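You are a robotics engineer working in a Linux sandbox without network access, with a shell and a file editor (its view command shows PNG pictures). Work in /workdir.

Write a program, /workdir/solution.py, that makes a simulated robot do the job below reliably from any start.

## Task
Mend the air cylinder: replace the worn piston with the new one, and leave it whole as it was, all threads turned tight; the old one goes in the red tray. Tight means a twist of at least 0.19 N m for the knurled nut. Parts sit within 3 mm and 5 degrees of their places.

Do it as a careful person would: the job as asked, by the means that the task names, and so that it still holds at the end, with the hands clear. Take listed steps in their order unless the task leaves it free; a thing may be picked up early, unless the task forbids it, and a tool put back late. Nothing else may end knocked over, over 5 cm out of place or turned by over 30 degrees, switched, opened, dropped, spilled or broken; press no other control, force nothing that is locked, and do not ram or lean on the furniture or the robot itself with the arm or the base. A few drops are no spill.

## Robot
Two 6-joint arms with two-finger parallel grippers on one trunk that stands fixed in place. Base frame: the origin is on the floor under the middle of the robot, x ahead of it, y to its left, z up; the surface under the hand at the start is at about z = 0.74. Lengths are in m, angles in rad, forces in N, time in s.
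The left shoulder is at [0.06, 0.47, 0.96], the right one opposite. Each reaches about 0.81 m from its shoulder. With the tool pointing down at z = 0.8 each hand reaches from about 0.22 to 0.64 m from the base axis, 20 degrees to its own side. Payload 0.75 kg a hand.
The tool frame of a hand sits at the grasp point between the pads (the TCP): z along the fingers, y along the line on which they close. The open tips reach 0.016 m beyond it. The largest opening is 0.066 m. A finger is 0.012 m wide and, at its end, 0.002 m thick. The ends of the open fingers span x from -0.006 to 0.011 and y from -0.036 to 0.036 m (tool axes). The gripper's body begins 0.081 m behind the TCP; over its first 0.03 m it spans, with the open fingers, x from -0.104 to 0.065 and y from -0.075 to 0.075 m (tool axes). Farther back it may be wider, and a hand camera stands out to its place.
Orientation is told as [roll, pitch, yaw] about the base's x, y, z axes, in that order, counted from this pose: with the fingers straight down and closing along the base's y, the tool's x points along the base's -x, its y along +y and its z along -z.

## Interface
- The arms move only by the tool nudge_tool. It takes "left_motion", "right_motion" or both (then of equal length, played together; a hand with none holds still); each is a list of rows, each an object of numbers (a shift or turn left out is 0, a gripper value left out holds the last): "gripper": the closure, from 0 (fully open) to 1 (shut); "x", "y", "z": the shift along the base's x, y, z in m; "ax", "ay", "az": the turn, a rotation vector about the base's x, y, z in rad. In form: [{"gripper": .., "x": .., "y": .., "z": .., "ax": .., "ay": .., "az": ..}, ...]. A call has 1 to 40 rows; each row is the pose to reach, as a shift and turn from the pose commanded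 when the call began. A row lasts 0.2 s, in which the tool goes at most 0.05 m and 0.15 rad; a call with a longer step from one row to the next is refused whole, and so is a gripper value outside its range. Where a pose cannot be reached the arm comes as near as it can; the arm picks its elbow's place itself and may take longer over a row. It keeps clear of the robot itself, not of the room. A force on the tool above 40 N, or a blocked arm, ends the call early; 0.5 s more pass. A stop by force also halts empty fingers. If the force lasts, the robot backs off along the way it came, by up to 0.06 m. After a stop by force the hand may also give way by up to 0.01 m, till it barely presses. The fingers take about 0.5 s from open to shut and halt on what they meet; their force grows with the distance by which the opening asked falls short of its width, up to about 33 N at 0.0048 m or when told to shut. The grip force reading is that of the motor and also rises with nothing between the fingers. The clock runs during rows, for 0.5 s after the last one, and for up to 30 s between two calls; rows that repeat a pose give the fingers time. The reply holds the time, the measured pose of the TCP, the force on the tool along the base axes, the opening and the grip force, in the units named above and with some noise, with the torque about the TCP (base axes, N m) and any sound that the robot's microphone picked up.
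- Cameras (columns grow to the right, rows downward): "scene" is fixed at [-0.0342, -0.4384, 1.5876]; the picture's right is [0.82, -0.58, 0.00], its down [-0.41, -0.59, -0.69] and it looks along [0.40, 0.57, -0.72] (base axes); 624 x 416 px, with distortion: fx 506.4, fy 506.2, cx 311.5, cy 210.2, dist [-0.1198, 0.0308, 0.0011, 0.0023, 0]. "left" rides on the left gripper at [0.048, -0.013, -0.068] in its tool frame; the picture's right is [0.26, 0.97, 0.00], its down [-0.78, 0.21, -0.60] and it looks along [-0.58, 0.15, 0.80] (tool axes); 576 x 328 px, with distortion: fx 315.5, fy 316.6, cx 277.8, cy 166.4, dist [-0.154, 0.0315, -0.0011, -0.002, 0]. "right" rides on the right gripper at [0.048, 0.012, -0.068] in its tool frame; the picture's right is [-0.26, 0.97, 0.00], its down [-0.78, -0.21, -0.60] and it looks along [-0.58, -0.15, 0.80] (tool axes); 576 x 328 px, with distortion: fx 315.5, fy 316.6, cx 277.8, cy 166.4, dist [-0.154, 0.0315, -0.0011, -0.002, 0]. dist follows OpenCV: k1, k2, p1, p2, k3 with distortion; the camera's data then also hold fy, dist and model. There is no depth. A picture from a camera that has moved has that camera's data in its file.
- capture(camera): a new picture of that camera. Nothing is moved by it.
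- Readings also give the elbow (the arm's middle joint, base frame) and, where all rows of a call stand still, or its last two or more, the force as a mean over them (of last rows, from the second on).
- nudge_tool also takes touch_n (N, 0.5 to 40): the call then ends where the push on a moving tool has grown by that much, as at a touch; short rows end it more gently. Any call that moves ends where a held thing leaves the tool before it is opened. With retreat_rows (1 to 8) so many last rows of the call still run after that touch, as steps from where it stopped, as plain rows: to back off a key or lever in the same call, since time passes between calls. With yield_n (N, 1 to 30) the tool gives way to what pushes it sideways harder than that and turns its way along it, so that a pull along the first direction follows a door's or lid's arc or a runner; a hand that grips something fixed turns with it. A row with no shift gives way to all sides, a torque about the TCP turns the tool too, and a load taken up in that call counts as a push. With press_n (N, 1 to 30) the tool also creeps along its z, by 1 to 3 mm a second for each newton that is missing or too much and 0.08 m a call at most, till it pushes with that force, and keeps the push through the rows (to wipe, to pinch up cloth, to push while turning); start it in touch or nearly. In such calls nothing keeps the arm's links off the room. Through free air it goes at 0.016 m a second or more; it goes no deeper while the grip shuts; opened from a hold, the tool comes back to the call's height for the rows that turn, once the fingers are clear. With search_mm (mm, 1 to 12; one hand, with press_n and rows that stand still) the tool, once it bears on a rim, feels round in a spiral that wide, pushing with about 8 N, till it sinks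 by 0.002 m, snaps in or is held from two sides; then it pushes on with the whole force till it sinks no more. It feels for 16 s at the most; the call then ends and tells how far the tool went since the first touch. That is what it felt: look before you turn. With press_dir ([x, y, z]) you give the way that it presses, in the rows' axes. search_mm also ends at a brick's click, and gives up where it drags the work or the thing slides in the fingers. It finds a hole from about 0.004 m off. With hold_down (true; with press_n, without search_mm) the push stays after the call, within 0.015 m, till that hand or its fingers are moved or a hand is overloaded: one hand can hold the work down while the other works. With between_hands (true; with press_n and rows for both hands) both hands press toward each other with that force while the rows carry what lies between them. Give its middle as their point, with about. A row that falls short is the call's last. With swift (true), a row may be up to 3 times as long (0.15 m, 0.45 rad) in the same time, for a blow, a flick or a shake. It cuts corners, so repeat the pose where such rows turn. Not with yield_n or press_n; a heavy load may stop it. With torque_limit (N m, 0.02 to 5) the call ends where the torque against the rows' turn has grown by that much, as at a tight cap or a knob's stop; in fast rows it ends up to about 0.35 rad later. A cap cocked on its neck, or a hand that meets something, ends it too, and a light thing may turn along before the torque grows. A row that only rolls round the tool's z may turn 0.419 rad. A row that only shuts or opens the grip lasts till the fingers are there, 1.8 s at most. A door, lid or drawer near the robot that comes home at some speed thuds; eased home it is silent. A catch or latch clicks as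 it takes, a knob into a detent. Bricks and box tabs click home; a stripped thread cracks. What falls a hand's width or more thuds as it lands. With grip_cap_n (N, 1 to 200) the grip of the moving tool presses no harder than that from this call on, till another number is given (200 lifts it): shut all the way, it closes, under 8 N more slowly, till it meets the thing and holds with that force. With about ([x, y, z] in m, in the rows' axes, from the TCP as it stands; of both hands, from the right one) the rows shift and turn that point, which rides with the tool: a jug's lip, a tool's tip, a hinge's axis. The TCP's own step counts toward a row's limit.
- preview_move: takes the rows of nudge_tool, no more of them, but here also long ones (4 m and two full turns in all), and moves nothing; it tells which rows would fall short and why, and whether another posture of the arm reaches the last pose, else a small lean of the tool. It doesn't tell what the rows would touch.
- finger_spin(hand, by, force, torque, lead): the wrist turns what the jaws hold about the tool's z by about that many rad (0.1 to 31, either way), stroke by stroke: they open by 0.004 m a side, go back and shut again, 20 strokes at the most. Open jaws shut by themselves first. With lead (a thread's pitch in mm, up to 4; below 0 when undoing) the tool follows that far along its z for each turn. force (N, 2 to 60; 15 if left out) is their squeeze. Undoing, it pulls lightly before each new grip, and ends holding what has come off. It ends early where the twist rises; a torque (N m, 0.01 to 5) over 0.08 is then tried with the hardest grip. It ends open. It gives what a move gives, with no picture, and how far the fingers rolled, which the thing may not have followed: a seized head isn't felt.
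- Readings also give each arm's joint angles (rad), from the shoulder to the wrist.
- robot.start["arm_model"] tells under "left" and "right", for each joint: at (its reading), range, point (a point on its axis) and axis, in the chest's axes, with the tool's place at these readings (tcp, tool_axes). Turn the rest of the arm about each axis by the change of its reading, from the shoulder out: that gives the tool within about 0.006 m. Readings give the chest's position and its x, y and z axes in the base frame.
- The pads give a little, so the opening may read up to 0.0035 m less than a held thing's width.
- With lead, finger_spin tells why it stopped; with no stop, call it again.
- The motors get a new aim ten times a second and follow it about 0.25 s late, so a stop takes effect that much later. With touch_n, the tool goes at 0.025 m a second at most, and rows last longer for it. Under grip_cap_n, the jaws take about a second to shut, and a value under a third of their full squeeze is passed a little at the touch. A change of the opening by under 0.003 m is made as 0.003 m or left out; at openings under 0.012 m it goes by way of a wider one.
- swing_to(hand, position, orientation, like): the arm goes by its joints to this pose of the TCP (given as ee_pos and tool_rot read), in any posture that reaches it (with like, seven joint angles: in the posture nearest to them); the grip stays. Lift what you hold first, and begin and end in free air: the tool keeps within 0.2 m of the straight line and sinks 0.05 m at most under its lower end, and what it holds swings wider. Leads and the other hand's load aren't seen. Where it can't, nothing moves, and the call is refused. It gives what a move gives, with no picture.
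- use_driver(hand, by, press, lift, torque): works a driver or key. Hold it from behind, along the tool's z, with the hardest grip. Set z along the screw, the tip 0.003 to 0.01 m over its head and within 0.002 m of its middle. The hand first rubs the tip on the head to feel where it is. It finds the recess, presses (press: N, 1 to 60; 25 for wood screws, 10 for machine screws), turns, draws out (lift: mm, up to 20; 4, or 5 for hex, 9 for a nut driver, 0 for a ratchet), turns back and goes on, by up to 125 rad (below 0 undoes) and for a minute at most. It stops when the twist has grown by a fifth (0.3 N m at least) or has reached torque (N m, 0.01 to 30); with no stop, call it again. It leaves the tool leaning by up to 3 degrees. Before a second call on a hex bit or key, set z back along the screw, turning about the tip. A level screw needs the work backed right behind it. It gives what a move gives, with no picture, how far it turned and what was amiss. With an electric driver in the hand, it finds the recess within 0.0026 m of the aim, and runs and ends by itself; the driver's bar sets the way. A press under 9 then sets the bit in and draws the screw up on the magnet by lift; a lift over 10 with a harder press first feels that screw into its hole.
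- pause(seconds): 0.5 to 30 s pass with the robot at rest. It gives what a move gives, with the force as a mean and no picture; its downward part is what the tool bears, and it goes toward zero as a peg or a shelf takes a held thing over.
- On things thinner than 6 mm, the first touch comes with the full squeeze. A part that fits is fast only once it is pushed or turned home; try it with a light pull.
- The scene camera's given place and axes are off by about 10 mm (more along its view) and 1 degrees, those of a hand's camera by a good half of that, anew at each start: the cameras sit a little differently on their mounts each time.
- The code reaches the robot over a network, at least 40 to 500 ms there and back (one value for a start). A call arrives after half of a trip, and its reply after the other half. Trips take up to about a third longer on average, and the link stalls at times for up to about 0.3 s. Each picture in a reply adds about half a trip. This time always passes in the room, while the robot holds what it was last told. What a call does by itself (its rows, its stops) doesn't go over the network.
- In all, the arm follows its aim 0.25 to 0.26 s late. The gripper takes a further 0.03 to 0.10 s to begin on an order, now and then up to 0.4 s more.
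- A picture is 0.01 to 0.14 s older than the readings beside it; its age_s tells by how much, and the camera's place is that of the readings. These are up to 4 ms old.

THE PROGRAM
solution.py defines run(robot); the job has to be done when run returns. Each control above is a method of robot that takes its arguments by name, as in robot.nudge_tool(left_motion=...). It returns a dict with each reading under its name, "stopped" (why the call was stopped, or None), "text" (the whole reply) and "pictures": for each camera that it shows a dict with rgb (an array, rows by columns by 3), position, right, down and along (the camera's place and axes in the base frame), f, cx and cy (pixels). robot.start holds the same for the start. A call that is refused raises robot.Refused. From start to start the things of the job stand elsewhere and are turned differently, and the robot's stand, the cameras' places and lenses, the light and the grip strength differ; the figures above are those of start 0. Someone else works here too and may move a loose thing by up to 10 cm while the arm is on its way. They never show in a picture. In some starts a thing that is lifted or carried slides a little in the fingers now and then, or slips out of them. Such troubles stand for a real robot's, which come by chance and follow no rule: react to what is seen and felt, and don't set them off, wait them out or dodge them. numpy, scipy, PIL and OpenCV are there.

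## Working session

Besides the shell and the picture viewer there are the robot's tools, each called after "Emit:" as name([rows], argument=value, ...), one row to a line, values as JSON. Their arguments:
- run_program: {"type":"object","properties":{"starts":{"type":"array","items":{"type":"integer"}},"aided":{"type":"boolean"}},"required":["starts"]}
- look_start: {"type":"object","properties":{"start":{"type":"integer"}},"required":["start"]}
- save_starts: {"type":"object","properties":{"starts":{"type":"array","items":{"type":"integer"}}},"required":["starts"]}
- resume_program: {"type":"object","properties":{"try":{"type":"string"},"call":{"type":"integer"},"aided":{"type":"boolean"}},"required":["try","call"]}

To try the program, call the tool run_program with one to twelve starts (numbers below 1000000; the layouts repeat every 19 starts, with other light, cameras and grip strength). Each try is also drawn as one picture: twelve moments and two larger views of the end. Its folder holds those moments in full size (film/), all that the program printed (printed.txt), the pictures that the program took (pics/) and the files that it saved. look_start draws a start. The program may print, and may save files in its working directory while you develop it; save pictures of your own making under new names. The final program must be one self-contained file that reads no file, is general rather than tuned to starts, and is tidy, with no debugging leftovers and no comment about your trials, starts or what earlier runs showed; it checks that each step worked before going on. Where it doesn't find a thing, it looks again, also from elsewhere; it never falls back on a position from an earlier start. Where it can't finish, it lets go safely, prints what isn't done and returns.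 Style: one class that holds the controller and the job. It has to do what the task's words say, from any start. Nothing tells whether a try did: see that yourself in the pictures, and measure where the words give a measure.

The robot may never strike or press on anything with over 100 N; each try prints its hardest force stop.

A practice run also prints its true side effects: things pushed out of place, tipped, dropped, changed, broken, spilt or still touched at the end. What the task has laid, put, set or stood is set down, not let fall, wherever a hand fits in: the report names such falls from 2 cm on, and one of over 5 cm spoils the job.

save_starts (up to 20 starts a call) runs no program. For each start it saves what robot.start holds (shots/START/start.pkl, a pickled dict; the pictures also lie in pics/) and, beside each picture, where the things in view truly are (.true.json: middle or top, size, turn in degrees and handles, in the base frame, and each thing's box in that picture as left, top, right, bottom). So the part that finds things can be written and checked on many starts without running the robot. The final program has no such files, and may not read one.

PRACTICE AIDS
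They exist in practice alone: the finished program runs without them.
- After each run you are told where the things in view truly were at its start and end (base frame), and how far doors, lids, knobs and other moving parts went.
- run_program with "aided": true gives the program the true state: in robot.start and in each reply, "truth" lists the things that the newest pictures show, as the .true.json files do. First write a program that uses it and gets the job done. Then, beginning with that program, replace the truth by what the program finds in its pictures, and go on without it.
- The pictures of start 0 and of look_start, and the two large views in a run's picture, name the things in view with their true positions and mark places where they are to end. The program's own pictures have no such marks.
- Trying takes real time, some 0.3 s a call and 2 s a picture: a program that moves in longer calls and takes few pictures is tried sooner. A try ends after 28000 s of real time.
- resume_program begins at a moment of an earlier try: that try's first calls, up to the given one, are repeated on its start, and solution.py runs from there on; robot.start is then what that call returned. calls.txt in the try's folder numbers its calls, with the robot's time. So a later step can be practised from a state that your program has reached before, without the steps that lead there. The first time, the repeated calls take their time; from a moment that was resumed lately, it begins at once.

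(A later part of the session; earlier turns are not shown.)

```bash
cd /workdir; cat src/b_vision.py
```

```text
# ---------------------------------------------------------------------------------- shapes

def prism(corners, low, high, edges=True):
    """An upright convex solid; its corners run anticlockwise."""
    corners = np.asarray(corners, float)
    sides = np.roll(corners, -1, 0) - corners
    out = sides[:, ::-1] * [1, -1] / np.linalg.norm(sides, axis=1)[:, None]
    shape = Record(planes=np.r_[np.c_[out, np.zeros(len(out))], [UP, -UP]],
                   reach=np.r_[(out * corners).sum(1), high, -low], round=None, edges=[],
                   corners=np.array([[*corner, z] for corner in corners for z in (low, high)]))
    if edges:
        for a, side in zip(corners, sides):
            shape.edges += [segment(np.r_[a, z], np.r_[a + side, z]) for z in (low, high)]
    return shape


def box(low, high):
    return prism([[high[0], low[1]], high[:2], [low[0], high[1]], low[:2]], low[2], high[2])


def plate(half_x, half_y, chamfer, low, high):
    x, y, c = half_x, half_y, chamfer
    return prism([[x, c - y], [x, y - c], [x - c, y], [c - x, y],
                  [-x, y - c], [-x, c - y], [c - x, -y], [x - c, -y]], low, high)


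def segment(a, b, dark=0, step=0.003):
    """Points along an edge: place, direction and whether it is darker on its left."""
    count = max(1, int(norm(b - a) / step))
    points = a + (np.arange(count)[:, None] + 0.5) / count * (b - a)
    return np.c_[points, np.tile(np.r_[(b - a) / norm(b - a), dark], (count, 1))]


def circle(centre, radius, z, dark=0):
    angles = np.linspace(0, 2 * np.pi, max(14, int(2 * np.pi * radius / 0.0027)), endpoint=False)
    cos, sin, one = np.cos(angles), np.sin(angles), np.ones(len(angles))
    return np.c_[centre[0] + radius * cos, centre[1] + radius * sin, z * one, -sin, cos, 0 * one, dark * one]


def ring(centre, radius, z, dark=0):
    """A round edge that hides nothing."""
    return Record(planes=None, round=None, edges=[circle(centre, radius, z, dark)])


def rod(centre, radius, low, high, dark=0, ends=(True, True)):
    """An upright round solid."""
    centre, angles = np.asarray(centre, float)[:2], np.arange(20) * np.pi / 10
    shape = prism(centre + radius * np.c_[np.cos(angles), np.sin(angles)], low, high, False)
    shape.round = Record(centre=centre, radius=radius, low=low, high=high, dark=dark, ends=ends)
    return shape


def round_edges(solid, eye):
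    """The rims of a round solid and its two side lines as seen from the eye."""
    edges, view = [], eye[:2] - solid.centre
    for shown, z, outside in zip(solid.ends, (solid.low, solid.high), (-1, 1)):
        if shown:
            above = np.sign(eye[2] - z)
            rim = circle(solid.centre, solid.radius, z, solid.dark * above)
            rim[((rim[:, :2] - solid.centre) @ view > solid.radius ** 2) == (above == outside), 6] = 0
            edges.append(rim)
    if norm(view) > solid.radius:
        for side in (1, -1):
            angle = bearing(view) + side * np.arccos(solid.radius / norm(view))
            foot = solid.centre + solid.radius * heading(angle)[:2]
            ends = [np.r_[foot, solid.low], np.r_[foot, solid.high]][::side]
            edges.append(segment(*ends, dark=solid.dark))
    return edges


def hidden(points, eye, shapes):
    behind = np.zeros(len(points), bool)
    for shape in shapes:
        if shape.planes is not None:
            slope = (points - eye) @ shape.planes.T
            slope[np.abs(slope) < 1e-12] = 1e-12
            hit = (shape.reach - 0.0002 - shape.planes @ eye) / slope
            enter = np.where(slope < 0, hit, 0).max(1)
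            behind |= np.where(slope > 0, hit, 1).min(1).clip(max=1) > enter.clip(min=0)
    return behind


def gaps(points, things):
    """For each point, about how far it is outside these things, given as (shapes, pose)."""
    least = np.inf
    for shapes, pose in things:
        local = apply(inverse(pose), points)
        for shape in shapes:
            if shape.planes is not None:
                least = np.minimum(least, (local @ shape.planes.T - shape.reach).max(-1))
    return least


def finger_edges(opening):
    """The straight edges of both fingertips in the tool frame."""
    lines = [((0.0087, 0.0030, 0.0135), (0.0132, 0.0128, -0.0090), 0.0018),
             ((-0.0001, 0.0, 0.0161), (0.0066, 0.0, 0.0160), 0.0011),
             ((-0.0196, 0.0049, -0.0339), (-0.0022, 0.0001, 0.0148), 0.0026)]
    edges = []
    for side in (1, -1):
        for a, b, step in lines:
            ends = [(np.array(p) + [0, opening / 2, 0]) * [1, side, 1] for p in (a, b)]
            edges.append(segment(*ends[::-side], dark=1, step=step))
    return np.concatenate(edges)


# ---------------------------------------------------------------------------------- pictures

def make_view(picture):
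    rgb = np.asarray(picture["rgb"], np.float32)
    axes = np.array([picture["right"], picture["down"], picture["along"]], float).T
    lens = np.array([[picture["f"], 0, picture["cx"]], [0, picture.get("fy", picture["f"]), picture["cy"]], [0, 0, 1]])
    return Record(image=cv2.GaussianBlur(rgb, (0, 0), 0.7), lens=lens,
                  dist=np.array(picture.get("dist", np.zeros(5)), float),
                  pose=frame(picture["position"], Rotation.from_matrix(axes).as_matrix()),
                  free=np.ones(rgb.shape[:2], np.uint8), size=np.array(rgb.shape[1::-1]), covers=[], maps=None)


def project(view, points):
    """Pixels of points given in the camera's frame."""
    depth = np.maximum(points[..., 2], 1e-3)
    x, y = points[..., 0] / depth, points[..., 1] / depth
    r2 = np.minimum(x * x + y * y, 2.5)
    k1, k2, p1, p2, k3 = view.dist
    gain = 1 + r2 * (k1 + r2 * (k2 + r2 * k3))
    bent = np.stack([x * gain + 2 * p1 * x * y + p2 * (r2 + 2 * x * x),
                     y * gain + p1 * (r2 + 2 * y * y) + 2 * p2 * x * y], -1)
    return bent * np.diag(view.lens)[:2] + view.lens[:2, 2]


def rays(view, pixels):
    """Unit directions of pixels in the camera's frame."""
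    flat = cv2.undistortPointsIter(np.asarray(pixels, float).reshape(-1, 1, 2), view.lens, view.dist,
                                   None, None, (3, 30, 1e-9)).reshape(-1, 2)
    lines = np.c_[flat, np.ones(len(flat))]
    return lines / np.linalg.norm(lines, axis=1)[:, None]


def sample(image, pixels, border=cv2.BORDER_REPLICATE):
    pixels = pixels.astype(np.float32)
    return cv2.remap(image, pixels[..., 0], pixels[..., 1], cv2.INTER_LINEAR, borderMode=border)


def silhouette(view, solids):
    """Which pixels are covered by these convex solids, each given by its corners in the camera's frame."""
    mask = np.zeros(view.free.shape, np.uint8)
    for corners in solids:
        ahead, behind = corners[corners[:, 2] > 0.01, None], corners[corners[:, 2] <= 0.01]
        if len(ahead):
            cuts = ahead + (behind - ahead) * (ahead[..., 2:] - 0.01) / (ahead - behind)[..., 2:]
            pixels = project(view, np.r_[ahead[:, 0], cuts.reshape(-1, 3)])
            cv2.fillPoly(mask, [cv2.convexHull(pixels.round().astype(np.int32))], 1)
    return mask > 0


def covered(view, things):
    """Which pixels are covered by these things, given as (shapes, world pose)."""
    back = inverse(view.pose)
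    return silhouette(view, [apply(back @ pose, shape.corners)
                             for shapes, pose in things for shape in shapes if shape.planes is not None])


def add_fingers(view, mount, opening):
    """Note what the fingers hide: as solids, and as the pixels that they cover."""
    solids = []
    for side in (1, -1):
        corners = (FINGER + [0, opening / 2, 0]) * [1, side, 1]
        planes = ConvexHull(corners).equations
        solids.append(Record(planes=planes[:, :3], reach=0.0012 * (side * planes[:, 1] > -0.9) - planes[:, 3]))
        view.free[silhouette(view, [apply(inverse(mount), corners)])] = 0
    view.free = cv2.erode(view.free, np.ones((7, 7), np.uint8))
    view.covers = [(solids, inverse(mount))]


def in_view(view, pixels):
    return ((pixels > 3) & (pixels < view.size - 4)).all(-1)


def is_ahead(points):
    """Which points, given in the camera's frame, lie within the lens's field."""
    return points[..., 2] > 0.6 * np.linalg.norm(points, axis=-1)


def edge_pixels(view, pose, edges):
    """Pixels and normals of edge points; pose leads from the thing's frame to the camera's."""
    pixels = project(view, apply(pose, edges[:, :3]))
    along = project(view, apply(pose, edges[:, :3] + 1e-4 * edges[:, 3:6])) - pixels
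    return pixels, along[:, ::-1] * [-1, 1] / (np.linalg.norm(along, axis=1)[:, None] + 1e-9)


def visible_edges(view, shapes, pose, others=()):
    """The edge points of a thing that neither it nor the others, as (shapes, pose), hide."""
    eye = inverse(pose)[:3, 3]
    edges = np.concatenate([edge for shape in shapes
                            for edge in (round_edges(shape.round, eye) if shape.round else shape.edges)])
    edges = edges[in_view(view, project(view, apply(pose, edges[:, :3])))]
    edges = edges[~hidden(edges[:, :3], eye, shapes)]
    for other, other_pose in [*others, *view.covers]:
        back = inverse(other_pose)
        edges = edges[~hidden(apply(back @ pose, edges[:, :3]), back[:3, 3], other)]
    return edges


def nearest_edges(view, pixels, normals, dark, window):
    """For each pixel, the distance along its normal to the picture's edge and that edge's strength."""
    steps = np.arange(-window - 1, window + 1.01, 0.5)
    line = pixels[:, None] + steps[None, :, None] * normals[:, None]
    aside = (normals[:, ::-1] * [1, -1])[:, None]
    profile = sum(sample(view.image, line + k * aside) for k in (-1, 0, 1)) / 3
    change, steps = profile[:, 2:] - profile[:, :-2], steps[1:-1]
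    slope = np.where(dark[:, None] * change.sum(2) < 0, 0.0, np.sqrt((change ** 2).mean(2)))
    inner = slope[:, 1:-1]
    merit = ((inner >= slope[:, 2:]) & (inner > slope[:, :-2])) * np.sqrt(inner) * np.exp(-(steps[1:-1] / window) ** 2)
    row, best = np.arange(len(pixels)), merit.argmax(1) + 1
    a, b, c = slope[row, best - 1], slope[row, best], slope[row, best + 1]
    distance = steps[best] + np.clip(0.25 * (a - c) / np.minimum(a - 2 * b + c, -1e-6), -0.5, 0.5)
    return distance, np.where(merit.max(1) > 0, b, 0.0)


def no_fit(pose):
    return Record(pose=pose, score=0.0, count=0, information=np.zeros((6, 6)))


def fit_edges(view, edges_at, pose, spread, windows=(5, 3, 2, 2), prior=None):
    """Refine a pose (thing to camera) so that the thing's edges meet the picture's.

    spread is the covariance, or the six deviations, of the prior pose in the thing's own frame.
    """
    spread = np.asarray(spread, float)
    belief = np.linalg.inv(spread) if spread.ndim == 2 else np.diag(spread ** -2.0)
    prior = pose if prior is None else prior
    result = no_fit(pose)
    for window in windows:
        edges = edges_at(result.pose)
        if len(edges) < 12:
            return no_fit(pose)
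        pixels, normals = edge_pixels(view, result.pose, edges)
        distance, strength = nearest_edges(view, pixels, normals, edges[:, 6], window)
        moved = [project(view, apply(result.pose @ offset(1e-5 * unit), edges[:, :3])) for unit in np.eye(6)]
        jacobian = np.stack([((m - pixels) * normals).sum(1) / 1e-5 for m in moved], 1)
        so_far, step = offset_of(inverse(prior) @ result.pose), np.zeros(6)
        for _ in range(5):
            miss = distance - jacobian @ step
            weight = (strength > 2) * strength / (strength + 8) / (1 + (4 * miss / window) ** 2) * (2 / window) ** 2
            information = jacobian.T @ (jacobian * weight[:, None])
            step = np.linalg.solve(information + belief, jacobian.T @ (weight * distance) - belief @ so_far)
        met = (np.abs(distance - jacobian @ step) < 1) & (strength > 2.5)
        result = Record(pose=result.pose @ offset(step), score=float(met.mean()), count=int(met.sum()),
                        information=information)
    return result


def edge_maps(image, blur):
    """For 16 directions, how clearly each pixel lies on an edge across it: any edge, and one that brightens."""
    smooth = cv2.GaussianBlur(image, (0, 0), blur)
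    gx, gy = (cv2.Sobel(smooth, -1, *order) * blur / 8 for order in ((1, 0), (0, 1)))
    xx, xy, yy = (gx * gx).mean(2), (gx * gy).mean(2), (gy * gy).mean(2)
    power, light_x, light_y = xx + yy + 1e-6, gx.sum(2), gy.sum(2)
    clear = np.sqrt(power) / (np.sqrt(power) + 5)
    maps = []
    for angle in np.arange(16) * np.pi / 8:
        c, s = float(np.cos(angle)), float(np.sin(angle))
        across = ((c * c * xx + 2 * c * s * xy + s * s * yy) / power) ** 3 * clear
        maps.append((across, across * (c * light_x + s * light_y > 0)))
    return np.array(maps, np.float32)


def direction_index(normals):
    return np.round(np.arctan2(normals[:, 1], normals[:, 0]) / (np.pi / 8)).astype(int) % 16


def peaks(score, count, radius):
    """The best places (column, row) in a score map, kept apart by the radius."""
    score, found = score.copy(), []
    for _ in range(count):
        row, column = np.unravel_index(score.argmax(), score.shape)
        found.append((float(score[row, column]), np.array([column, row])))
        cv2.circle(score, (int(column), int(row)), int(radius), -1e3, -1)
    return found


def slide_edges(view, edges_at, poses, reach, count=3, up=None, allowed=lambda pose: True):
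    """Slide each pose across the picture by up to reach pixels; the best results that are allowed, best first.

    With up, the poses glide in the planes across that direction; without, they swing round the camera.
    """
    if view.maps is None:
        view.maps = edge_maps(view.image, 1.5) - 0.15
        view.maps[:, :, view.free == 0] = 0
    maps, found = np.pad(view.maps, ((0, 0), (0, 0), (reach, reach), (reach, reach))), []
    for pose in poses:
        edges = edges_at(pose)
        if len(edges) < 12:
            continue
        pixels, normals = edge_pixels(view, pose, edges)
        total = sum(maps[k, int(dark), y:y + 2 * reach + 1:2, x:x + 2 * reach + 1:2]
                    for (x, y), k, dark in zip(pixels.round().astype(int), direction_index(normals), edges[:, 6]))
        for score, spot in peaks(total / np.sqrt(len(edges)), count, 4):
            a, b = rays(view, [pixels.mean(0), pixels.mean(0) + 2 * spot - reach])
            if up is None:
                found.append((score, frame(axes=turn(np.cross(a, b))) @ pose))
            elif max(a @ up, b @ up) < -0.15:
                depth = apply(pose, edges[:, :3].mean(0)) @ up
                found.append((score, shifted(pose, depth * (b / (b @ up) - a / (a @ up)))))
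    return list(islice(filter(allowed, (pose for _, pose in sorted(found, key=lambda item: -item[0])[:400])), count))


def merit(fit):
    return fit.score * np.sqrt(fit.count)


def fit_standing(view, shapes, poses, reach, spread, others=(), plausibility=lambda place: 1.0):
    """The best fit of a thing near these world poses that is plausible; place is its world pose."""
    back = inverse(view.pose)
    covers = [(other, back @ pose) for other, pose in others]

    def edges_at(pose):
        return visible_edges(view, shapes, pose, covers)

    guesses, fits = [back @ pose for pose in poses], [no_fit(back)]
    if reach:
        guesses = slide_edges(view, edges_at, guesses, reach, 4, back[:3, 2],
                              lambda pose: plausibility(view.pose @ pose) > 0.5)
    for guess in guesses:
        fits.append(fit_edges(view, edges_at, guess, spread))
        fits[-1].score *= np.interp(plausibility(view.pose @ fits[-1].pose), (0.4, 0.55, 0.8), (0, 0.85, 1))
    fit = max(fits, key=merit)
    fit.place = view.pose @ fit.pose
    return fit


def scan_places(view, height, middle, radius):
    """Points at this height within the radius of the middle, spread evenly over the picture."""
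    pixels = np.stack(np.meshgrid(*(np.arange(20, size, 40) for size in view.size)), -1).reshape(-1, 2)
    lines, eye = rays(view, pixels) @ view.pose[:3, :3].T, view.pose[:3, 3]
    lines = lines[lines[:, 2] < -0.2]
    points = eye + lines * (height - eye[2]) / lines[:, 2:]
    return points[np.linalg.norm(points[:, :2] - middle[:2], axis=1) < radius]


def top_view(view, height):
    """The picture's colours on the level grid at this height; black where it does not show the grid."""
    points = apply(inverse(view.pose), GRID + height * UP)
    pixels = project(view, points)
    colours = sample(view.image * view.free[..., None], pixels, cv2.BORDER_CONSTANT)
    return colours * is_ahead(points)[..., None]


def is_red(colours):
    return (colours[..., 0] > 1.9 * colours[..., 1:].max(-1)) & (colours[..., 0] > 50)


def is_bench(colours, middle):
    """Which cells have the colour that prevails on the bench round the middle."""
    tint = np.log(colours[..., :2] + 4) - np.log(colours[..., 1:] + 4)
    light = colours.mean(-1)
    warm = (tint.min(-1) > 0.05) & (light > 45) & ~is_red(colours)
    near = warm & (np.linalg.norm(GRID[..., :2] - middle[:2], axis=-1) < 0.3)
    if near.sum() < 200:
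        return np.zeros(light.shape, bool)
    alike = np.abs(tint - np.median(tint[near], 0)).max(-1) < 0.16
    return cv2.medianBlur((warm & alike & (light > 0.55 * np.median(light[near]))).astype(np.uint8), 5) > 0


def bench_colour(view, middle):
    """The bench's colour round the middle, or None if the picture shows too little of it."""
    colours = top_view(view, TABLE)
    colours = colours[is_bench(colours, middle) & (colours.min(-1) > 0)]
    return np.median(colours, 0) if len(colours) > 50 else None


def has_tone(view, part, pose, bench):
    """Whether the picture is as light and as blue, beside the bench's colour, as the part would be in this pose."""
    pixels = project(view, apply(inverse(view.pose) @ pose, part.patch))
    columns, rows = pixels[in_view(view, pixels)].round().astype(int).T
    colours = view.image[rows, columns][view.free[rows, columns] > 0]
    if len(colours) < 0.3 * len(pixels) or bench is None:
        return False
    ratio = (np.median(colours, 0) + 1) / bench
    return ratio.mean() < part.light and part.blue[0] < ratio[2] / ratio[0] < part.blue[1]


def darkness(view, part, pose, usable):
    """How cleanly the outline of a black part in this pose divides dark or grey pixels from others; 1 at best."""
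    body, best = covered(view, [(part.shapes, pose)]), 0.0
    size = 2 * int(0.08 * np.sqrt(body.sum())) + 5
    rim = (cv2.dilate(body.astype(np.uint8), np.ones((size, size))) > 0) & ~body
    if (body & usable).sum() > 0.3 * body.sum() and (rim & usable).sum() > 0.2 * rim.sum():
        for tint in ((1, 0, 0), (1, 0, -0.85)):
            inside, outside = view.image[body & usable] @ tint, view.image[rim & usable] @ tint
            level = 0.58 * np.median(inside) + 0.42 * np.median(outside)
            if np.median(inside) < 0.75 * np.median(outside):
                best = max(best, float((inside < level).mean() - (outside < level).mean()))
    return best


def spottiness(view, points, usable):
    """For each point, how much it looks as if something black, of a nut's size, lay there; 1 at best."""
    def reds(radius):
        local = apply(inverse(view.pose), points[:, None] + radius * COMPASS + 0.011 * UP)
        pixels = project(view, local)
        seen = (sample(np.float32(usable), pixels, cv2.BORDER_CONSTANT) > 0.9) & is_ahead(local)
        return sample(view.image, pixels)[..., 0], seen

    (inner, inner_seen), (outer, outer_seen) = reds(0.006), reds(0.024)
    level = np.percentile(np.where(inner_seen, inner, 255), 70, axis=1) + 5
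    return ((1 - level[:, None] / (outer + 5)).clip(0, 0.6) / 0.6 * outer_seen).sum(1) / outer_seen.sum(1).clip(min=9)


def fit_tray(views, middle, before=None):
    """The tray's pose from where the views show red or bench: as before if that still fits, None if in doubt."""
    def inside(points):
        return (np.abs(points)[..., :2] < TRAY_SIZE[:2] / 2 - 0.004).all(-1)

    evidence = np.zeros(GRID.shape[:2], np.float32)
    for view in views:
        foot, rim = top_view(view, TABLE + TRAY_FLOOR), top_view(view, TABLE + TRAY_SIZE[2])
        evidence += 1.0 * (is_red(foot) & is_red(rim)) - (is_bench(foot, middle) | is_bench(rim, middle))
    if before is not None and (evidence[inside(apply(inverse(before), GRID))] < 0).mean() < 0.08:
        return before
    cells = np.stack(np.meshgrid(*[np.arange(-22, 23) * CELL] * 2, 0.0, indexing="ij"), -1)[:, :, 0]
    yaws = np.arange(0, np.pi, np.pi / 30)
    masks = [np.float32(inside(cells @ turn(yaw * UP))) for yaw in yaws]
    scores = np.array([cv2.filter2D(evidence.clip(-1, 1), -1, mask / mask.sum(), borderType=cv2.BORDER_CONSTANT)
                       for mask in masks])
    score = scores.max(0)
    places = GRID[score > score.max() - 0.03]
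    if score.max() < 0.45 or np.ptp(places, axis=0).max() > 0.03:
        return None
    return frame(places.mean(0) + TABLE * UP, turn(yaws[scores.max((1, 2)).argmax()] * UP))
```

```bash
cd /workdir; cat dev/lib.py dev/t5.py dev/ed.py dev/hooks.py; cat /tmp/fz.py /tmp/mk.py; wc -l dev/mock.py
```

```text
import pickle,glob,sys,time
exec(''.join(open(f).read() for f in sorted(glob.glob('/workdir/src/*.py'))))
np.set_printoptions(precision=4,suppress=True,linewidth=220)
def mm(v): return np.round(np.asarray(v)*1e3,1)
def loadcap(run,n):
    f=glob.glob('/workdir/runs/%s/caps/%04d_*.pkl'%(run,n))[0]
    d=pickle.load(open(f,'rb')); im=cv2.imread(f[:-3]+'png')[...,::-1].astype(np.float32)
    v=Record(**d); v.image=np.ascontiguousarray(im); v.maps=None
    v.free=np.unpackbits(d['free'])[:im.shape[0]*im.shape[1]].reshape(im.shape[:2]).copy()
    return v
def loadjob(run,k):
    s=CylinderRepair.__new__(CylinderRepair); s.__dict__.update(pickle.load(open('/workdir/runs/%s/%s.pkl'%(run,k if isinstance(k,str) else 's%d'%k),'rb')))
    refresh(s)
    return s
def overlay(view,items,name=None,sc=2):
    im=cv2.resize((255*(view.image.clip(0,255)/255.)**.75).astype(np.uint8),None,fx=sc,fy=sc,interpolation=cv2.INTER_CUBIC)
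    for (shapes,pose),col in zip(items,((0,255,0),(255,0,255),(0,255,255),(255,255,0))*3):
        e=visible_edges(view,shapes,pose,[i for i in items if i[0] is not shapes])
        for p in project(view,apply(pose,e[:,:3])): cv2.circle(im,tuple(np.round((p+.5)*sc-.5).astype(int).tolist()),1,col,-1)
    if name: cv2.imwrite(name,im[...,::-1])
    return im
def grid(ims,cols,name):
    h=max(i.shape[0] for i in ims); w=max(i.shape[1] for i in ims)
    out=np.zeros((h*((len(ims)+cols-1)//cols),w*cols,3),np.uint8)
    for k,i in enumerate(ims): out[k//cols*h:k//cols*h+i.shape[0],k%cols*w:k%cols*w+i.shape[1]]=i
    cv2.imwrite(name,out[...,::-1])
def refresh(s):
    for p in s.parts:
        fresh=make_part(p.name,{'nut':NUT,'head':HEAD,'worn piston':WORN_PISTON}.get(p.name,PISTON),p.seat[:3,3])
        vars(p).update({k:v for k,v in vars(fresh).items() if k not in('pose','seated','dropped','searches') or not hasattr(p,k)})
    s.reserved=[((HEAD if len(q)>2 else PISTON)['shapes'],p) for q,p in s.reserved]
    if s.bench.any(): s.inland=cv2.distanceTransform(cv2.fillConvexPoly(np.zeros(s.bench.shape,np.uint8),cv2.convexHull(cv2.findNonZero(cv2.morphologyEx(s.bench.astype(np.uint8),cv2.MORPH_OPEN,np.ones((9,9))))),1),cv2.DIST_L2,5)*CELL
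    for a in s.arms.values(): a.setbacks=getattr(a,'setbacks',0)
    for a in s.arms.values(): a.limits[0,2]=STRAIGHT_ELBOW
exec(open('/workdir/dev/lib.py').read())
_fs=fit_standing; FITS=[]
def fit_standing(view,shapes,poses,reach,spread,others=(),pl=lambda p:1.):
    f=_fs(view,shapes,poses,reach,spread,others,pl); FITS.append((round(f.score,2),f.count,round(pl(f.place),2))); return f
def setup(run,n,k):
    s=loadjob(run,k); v=loadcap(run,n)
    for p,(pose,seated) in zip(s.parts,v.parts): p.pose,p.seated=pose,seated
    if v.camera=='scene': v.pose=s.corrections['scene']@v.pose
    return s,v
def truthof(s,v,name):
    return [(mm(np.array(t['centre'])-s.shift-s.cylinder[:3,3]).round().astype(int).tolist(),t['tilt']) for t in (v.truth or []) if t['name']==name and 'centre' in t]
def test(run,ns,idx,name='nut',k=1):
    for n in ns:
        s,v=setup(run,n,k)
        s.shift=pickle.load(open(sorted(glob.glob('/workdir/runs/%s/l*.pkl'%run))[0],'rb'))['shift']
        p=s.parts[idx]; p.dropped=True
        t=time.time(); FITS.clear(); r=s.scan(v,p); t1=time.time()-t
        d=lambda r:None if r is None else (mm(apply(r,(0,0,.0085 if name=='nut' else .0625))-s.cylinder[:3,3]).round().astype(int).tolist(),round(np.degrees(np.arccos(r[2,2]))))
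        print(run,n,v.camera,'belief',d(p.pose),'truth',[t for t in truthof(s,v,{'nut':'knurled nut'}.get(name,name)) if t[1]],'scan %.1fs'%t1,FITS,d(r))
        if v.camera!='scene' and r is not None:
            p.pose=r; t=time.time(); FITS.clear(); r=s.fit_near(v,p); print('    near %.1fs'%(time.time()-t),FITS,d(r))
if sys.argv[0].endswith('t5.py'):
    test('027_start10',[207,211,212,213,217,222,227,234,238,243,250,253,256,260,279,286,307,311,315],2)
    test('027_start15',[148,165,168,169,170,173,187],1)
def sub(p,old,new):
    s=open(p).read(); assert s.count(old)>=1,(p,old); open(p,'w').write(s.replace(old,new))
def cut(p,a,b,new):
    s=open(p).read(); i=s.index(a); k=s.index(b,i+1); open(p,'w').write(s[:i]+new+s[k:])
A,B,C,D,J,H=['/workdir/'+f for f in ('src/a_geom.py','src/b_vision.py','src/c_parts.py','src/d_ctrl.py','src/e_job.py','dev/hooks.py')]

import sys, pickle, time, os, traceback, copy
np.set_printoptions(precision=4,suppress=True,linewidth=220)
_LOG=open('dev.log','w',buffering=1)
def log(*a): print(*a,file=_LOG)
def mm(v): return np.round(np.asarray(v)*1e3,1)
def overlay(view,items,name,sc=2):
    im=cv2.resize((255*(view.image.clip(0,255)/255.)**.75).astype(np.uint8),None,fx=sc,fy=sc,interpolation=cv2.INTER_CUBIC)
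    for (shapes,pose),col in zip(items,((0,255,0),(255,0,255),(0,255,255),(255,255,0))*3):
        e=visible_edges(view,shapes,pose,[i for i in items if i[0] is not shapes])
        for p in project(view,apply(pose,e[:,:3])): cv2.circle(im,tuple(np.round((p+.5)*sc-.5).astype(int).tolist()),1,col,-1)
    cv2.imwrite(name,im[...,::-1])
_fs=fit_standing; _fe=fit_edges; _ft=fit_tray; FITS=[]; EFITS=[]
def fit_standing(*a,**k):
    f=_fs(*a,**k); FITS.append((round(float(f.score),2),f.count)); return f
def fit_edges(*a,**k):
    f=_fe(*a,**k); EFITS.append(f); return f
TN={'nut':'knurled nut','head':'cylinder head'}
def refresh(s):
    for p in s.parts:
        fresh=make_part(p.name,{'nut':NUT,'head':HEAD,'worn piston':WORN_PISTON}.get(p.name,PISTON),p.seat[:3,3])
        vars(p).update({k:v for k,v in vars(fresh).items() if k not in('pose','seated','dropped','searches') or not hasattr(p,k)})
    s.reserved=[((HEAD if len(q)>2 else PISTON)['shapes'],p) for q,p in s.reserved]
    if s.bench.any(): s.inland=cv2.distanceTransform(cv2.fillConvexPoly(np.zeros(s.bench.shape,np.uint8),cv2.convexHull(cv2.findNonZero(cv2.morphologyEx(s.bench.astype(np.uint8),cv2.MORPH_OPEN,np.ones((9,9))))),1),cv2.DIST_L2,5)*CELL
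    for a in s.arms.values(): a.setbacks=getattr(a,'setbacks',0)
    for a in s.arms.values(): a.limits[0,2]=STRAIGHT_ELBOW
class Abort(Exception): pass
class Dev(CylinderRepair):
    n=0; truth=None; shift=None; depth=0
    def call(self,name,**k):
        try: rep=super().call(name,**k)
        except RuntimeError as e: self.n+=1; log('!! REFUSED',name,e); raise
        self.n+=1
        if self.reading['clock']>self.maxclock: log('!! ABORT clock'); raise Abort()
        if rep.get('truth'): self.truth=rep['truth']
        extra=[l for l in rep['text'].split('\n') if not l.startswith(('clock','left_','right_','chest','left joints','right joints','taken','stops so far'))]
        if extra: log('!! #%d t=%s'%(self.n,rep.get('clock')),name,'|',' / '.join(extra)[:230])
        return rep
    def look(self,camera):
        v=super().look(camera); v.n=self.n
        d={k:x for k,x in vars(v).items() if k not in('image','maps')}
        os.makedirs('caps',exist_ok=True); cv2.imwrite('caps/%04d_%s.png'%(self.n,camera),v.image.round().clip(0,255).astype(np.uint8)[...,::-1])
        d['free']=np.packbits(d['free']); d['truth']=self.truth; d['cyl']=self.cylinder
        d['parts']=[(p.pose,p.seated) for p in self.parts]; d['grips']={h:(a.grip if a.part else None) for h,a in self.arms.items()}
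        if camera in HANDS: d['tool']=self.true_pose(camera); d['opening']=self.opening(camera)
        pickle.dump(d,open('caps/%04d_%s.pkl'%(self.n,camera),'wb'))
        return v
    def show(self,h,tag='',ref=None):
        a=self.arms[h]; P=self.true_pose(h); r=self.reading
        ref=np.zeros(3) if ref is None else ref
        log('  #%d'%self.n,h[0],tag,'pos',*mm(P[:3,3]-ref),'| tilt %.2f'%tilt_of(P),'q7 %.2f'%a.angles[5],'| lag',*mm(a.command-self.holding_command(h,a.angles)).round().astype(int),'| F',*r[h+'_ft_force'],'Mz',r[h+'_ft_torque'][2],'| open',r[h+'_opening'],r[h+'_finger_force'])
    def vs(self,part,pose=None):
        pose=part.pose if pose is None else pose
        if not self.truth or self.cylinder is None: return ''
        if self.shift is None:
            t=[t for t in self.truth if t['name']=='cylinder head' and 'centre' in t]
            if not t: return ''
            self.shift=np.r_[np.array(t[0]['centre'][:2])-self.cylinder[:2,3],0]
        c=apply(pose,(0,0,{'nut':.0085,'head':.001}.get(part.name,.0625)))+self.shift
        t=[t for t in self.truth if t['name']==TN.get(part.name,part.name) and 'centre' in t]
        if not t: return 'truth ?'
        t=min(t,key=lambda t:norm(t['centre']-c)); return 'err %s tilt %.1f/%s'%(mm(c-t['centre']),np.degrees(np.arccos(np.clip(pose[2,2],-1,1))),t['tilt'])
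    def rel(self,pose): return None if pose is None else mm(pose[:3,3]-self.cylinder[:3,3])
    def calibrate_camera(self,h):
        EFITS.clear(); r=super().calibrate_camera(h); log('cam',h,round(max(f.score for f in EFITS),2)); return r
    def sight_cylinder(self,view,search=False):
        EFITS.clear(); e=inverse(view.pose)@self.cylinder; r=super().sight_cylinder(view,search)
        f=max(EFITS+[no_fit(e)],key=merit); log('  #%d'%self.n,'sight',view.camera,r,'%.2f'%f.score,f.count,*mm(offset_of(inverse(e)@f.pose))); return r
    def fit_near(self,view,part):
        FITS.clear(); p=super().fit_near(view,part); log(' #%d'%self.n,'near',part.name,FITS,self.rel(p),self.vs(part,p) if p is not None else 'NONE '+self.vs(part)); return p
    def scan(self,view,part,wrong=(),stances=3):
        FITS.clear(); p=super().scan(view,part,wrong,stances); log(' #%d'%self.n,'scan',view.camera,part.name,FITS,self.rel(p),self.vs(part,p) if p is not None else ''); return p
    def find_tray(self,views):
        super().find_tray(views); log(' #%d'%self.n,'tray',self.rel(self.tray),round(np.degrees(bearing(self.tray[:3,0]))),[(np.round(np.array(t['centre'])-self.cylinder[:3,3]-self.shift,3),t['yaw']) for t in self.truth or [] if t['name']=='red tray' and 'centre' in t and self.shift is not None][:1])
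    def locate(self,part,plan):
        t=super().locate(part,plan); log(' #%d'%self.n,'located',part.name,t.hand,'lean %.2f'%t.lean,'home' if t.home else self.rel(t.place)); self.dump('l%d'%self.n); return t
    def measure_grip(self,h):
        EFITS.clear(); a=self.arms[h]; g=a.grip; v=super().measure_grip(h); f=max(EFITS,key=merit)
        log('  #%d'%self.n,'grip',a.part.name,'%.2f'%f.score,f.count,len(EFITS),'contact',mm(apply(a.grip,a.part.contact*UP)),'axis',a.grip[:2,2].round(3),'at',self.rel(a.part.pose),self.vs(a.part),'F',self.reading[h+'_ft_force']); return v
    def stroke(self,h,nut,s,e,**o):
        try: super().stroke(h,nut,s,e,**o)
        finally: self.show(h,'stroke %.1f h=%.1f'%(e,self.nut_height(nut)*1e3),apply(self.cylinder,nut.seat[:3,3]))
    def rise(self,h,height,speed=0.08,**o):
        P=self.true_pose(h); super().rise(h,height,speed,**o)
        if speed<0.05: self.show(h,'rise %.3f'%height,P[:3,3])
    def twist(self,h):
        t=super().twist(h)
        if self.__dict__.get('tn')!=self.n: self.tn=self.n; self.tw.append('%.2f:%.2f/%.2f'%(self.arms[h].angles[5],t,self.reading[h+'_ft_torque'][2]))
        return t
    def tighten(self,nut,tw):
        self.tw=[]
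        try: r=super().tighten(nut,tw); log(' tightened',[n is nut for n in self.nuts].index(True),tw,round(nut.gave,2)); return r
        finally: log('   ',*self.tw)
    inrim=False
    def follow(self,h,poses,**o):
        super().follow(h,poses,**o)
        if self.inrim: p=self.arms[h].part; self.show(h,'rim %d part %s'%(len(poses),mm(p.pose[:3,3]-(self.cylinder@p.seat)[:3,3])),poses[-1][:3,3])
    def pass_rim(self,h,rim,depth,w):
        self.inrim=True; log('  pass_rim',rim,depth)
        try: super().pass_rim(h,rim,depth,w)
        finally: self.inrim=False
    def set_down(self,h,target,yaw,*a):
        p=self.arms[h].part; rest=self.placing(h,target,yaw)@self.arms[h].grip
        log(' #%d set_down'%self.n,p.name,self.rel(target),'clear',mm(gaps(apply(rest,p.outline),self.obstacles(p)).min())); super().set_down(h,target,yaw,*a)
    def release(self,h):
        p=self.arms[h].part; self.show(h,'release z=%s'%(str(mm(heights_of(p).min()-TABLE))+' tip %.2f'%np.arccos(np.clip(p.pose[2,2],-1,1)))); super().release(h)
    recs=0; maxrecs=12; maxclock=3200
    def recover(self):
        self.recs+=1
        if self.recs>self.maxrecs: log('!! ABORT',sys.exc_info()[1]); raise Abort()
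        e=sys.exc_info(); log('!! RECOVER',e[1],'|',' '.join(f.name for f in traceback.extract_tb(e[2]))); super().recover()
    def steps(self):
        def wrap_(k,name,f):
            def g():
                log('== #%d t=%s %s cpu %.0f'%(self.n,self.reading['clock'],name,time.process_time())); self.step=k; self.dump('s%d'%k); f()
            return name,g
        return [wrap_(k,n,f) for k,(n,f) in enumerate(super().steps())][self.first:self.last]
    first=0; last=99
    def dump(self,name):
        d={k:v for k,v in self.__dict__.items() if k not in('robot','reading')}
        pickle.dump(d,open(name+'.pkl','wb'))
    @classmethod
    def load(cls,robot,path):
        s=cls.__new__(cls); s.__dict__.update(pickle.load(open(path,'rb'))); s.robot=robot; s.reading=robot.start
        refresh(s)
        s.first=s.step
        return s
exec(open('/workdir/dev/mock.py').read())
a,b=int(sys.argv[1]),int(sys.argv[2])
for seed in range(a,b):
    rng=np.random.default_rng(seed); drops=tuple(sorted(set(rng.integers(1,17,3).tolist())))
    try:
        s,r=trial(seed%19,seed,drops)
        for m in [m for m in s.msgs if m.startswith('!!')][:4]: print('    ',m,flush=True)
    except Exception as e: print('CRASH',seed,traceback.format_exc()[-600:],flush=True)
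exec(open('/workdir/dev/mock.py').read())
import pickle
for l in map(int,sys.argv[1:]):
    s,r=trial(l,0); print(*[m for m in s.msgs if m.startswith('!!')][:6],sep='\n')
    pickle.dump((s.track,s.cylinder,s.tray),open('/tmp/track%d.pkl'%l,'wb'))
131 dev/mock.py
```

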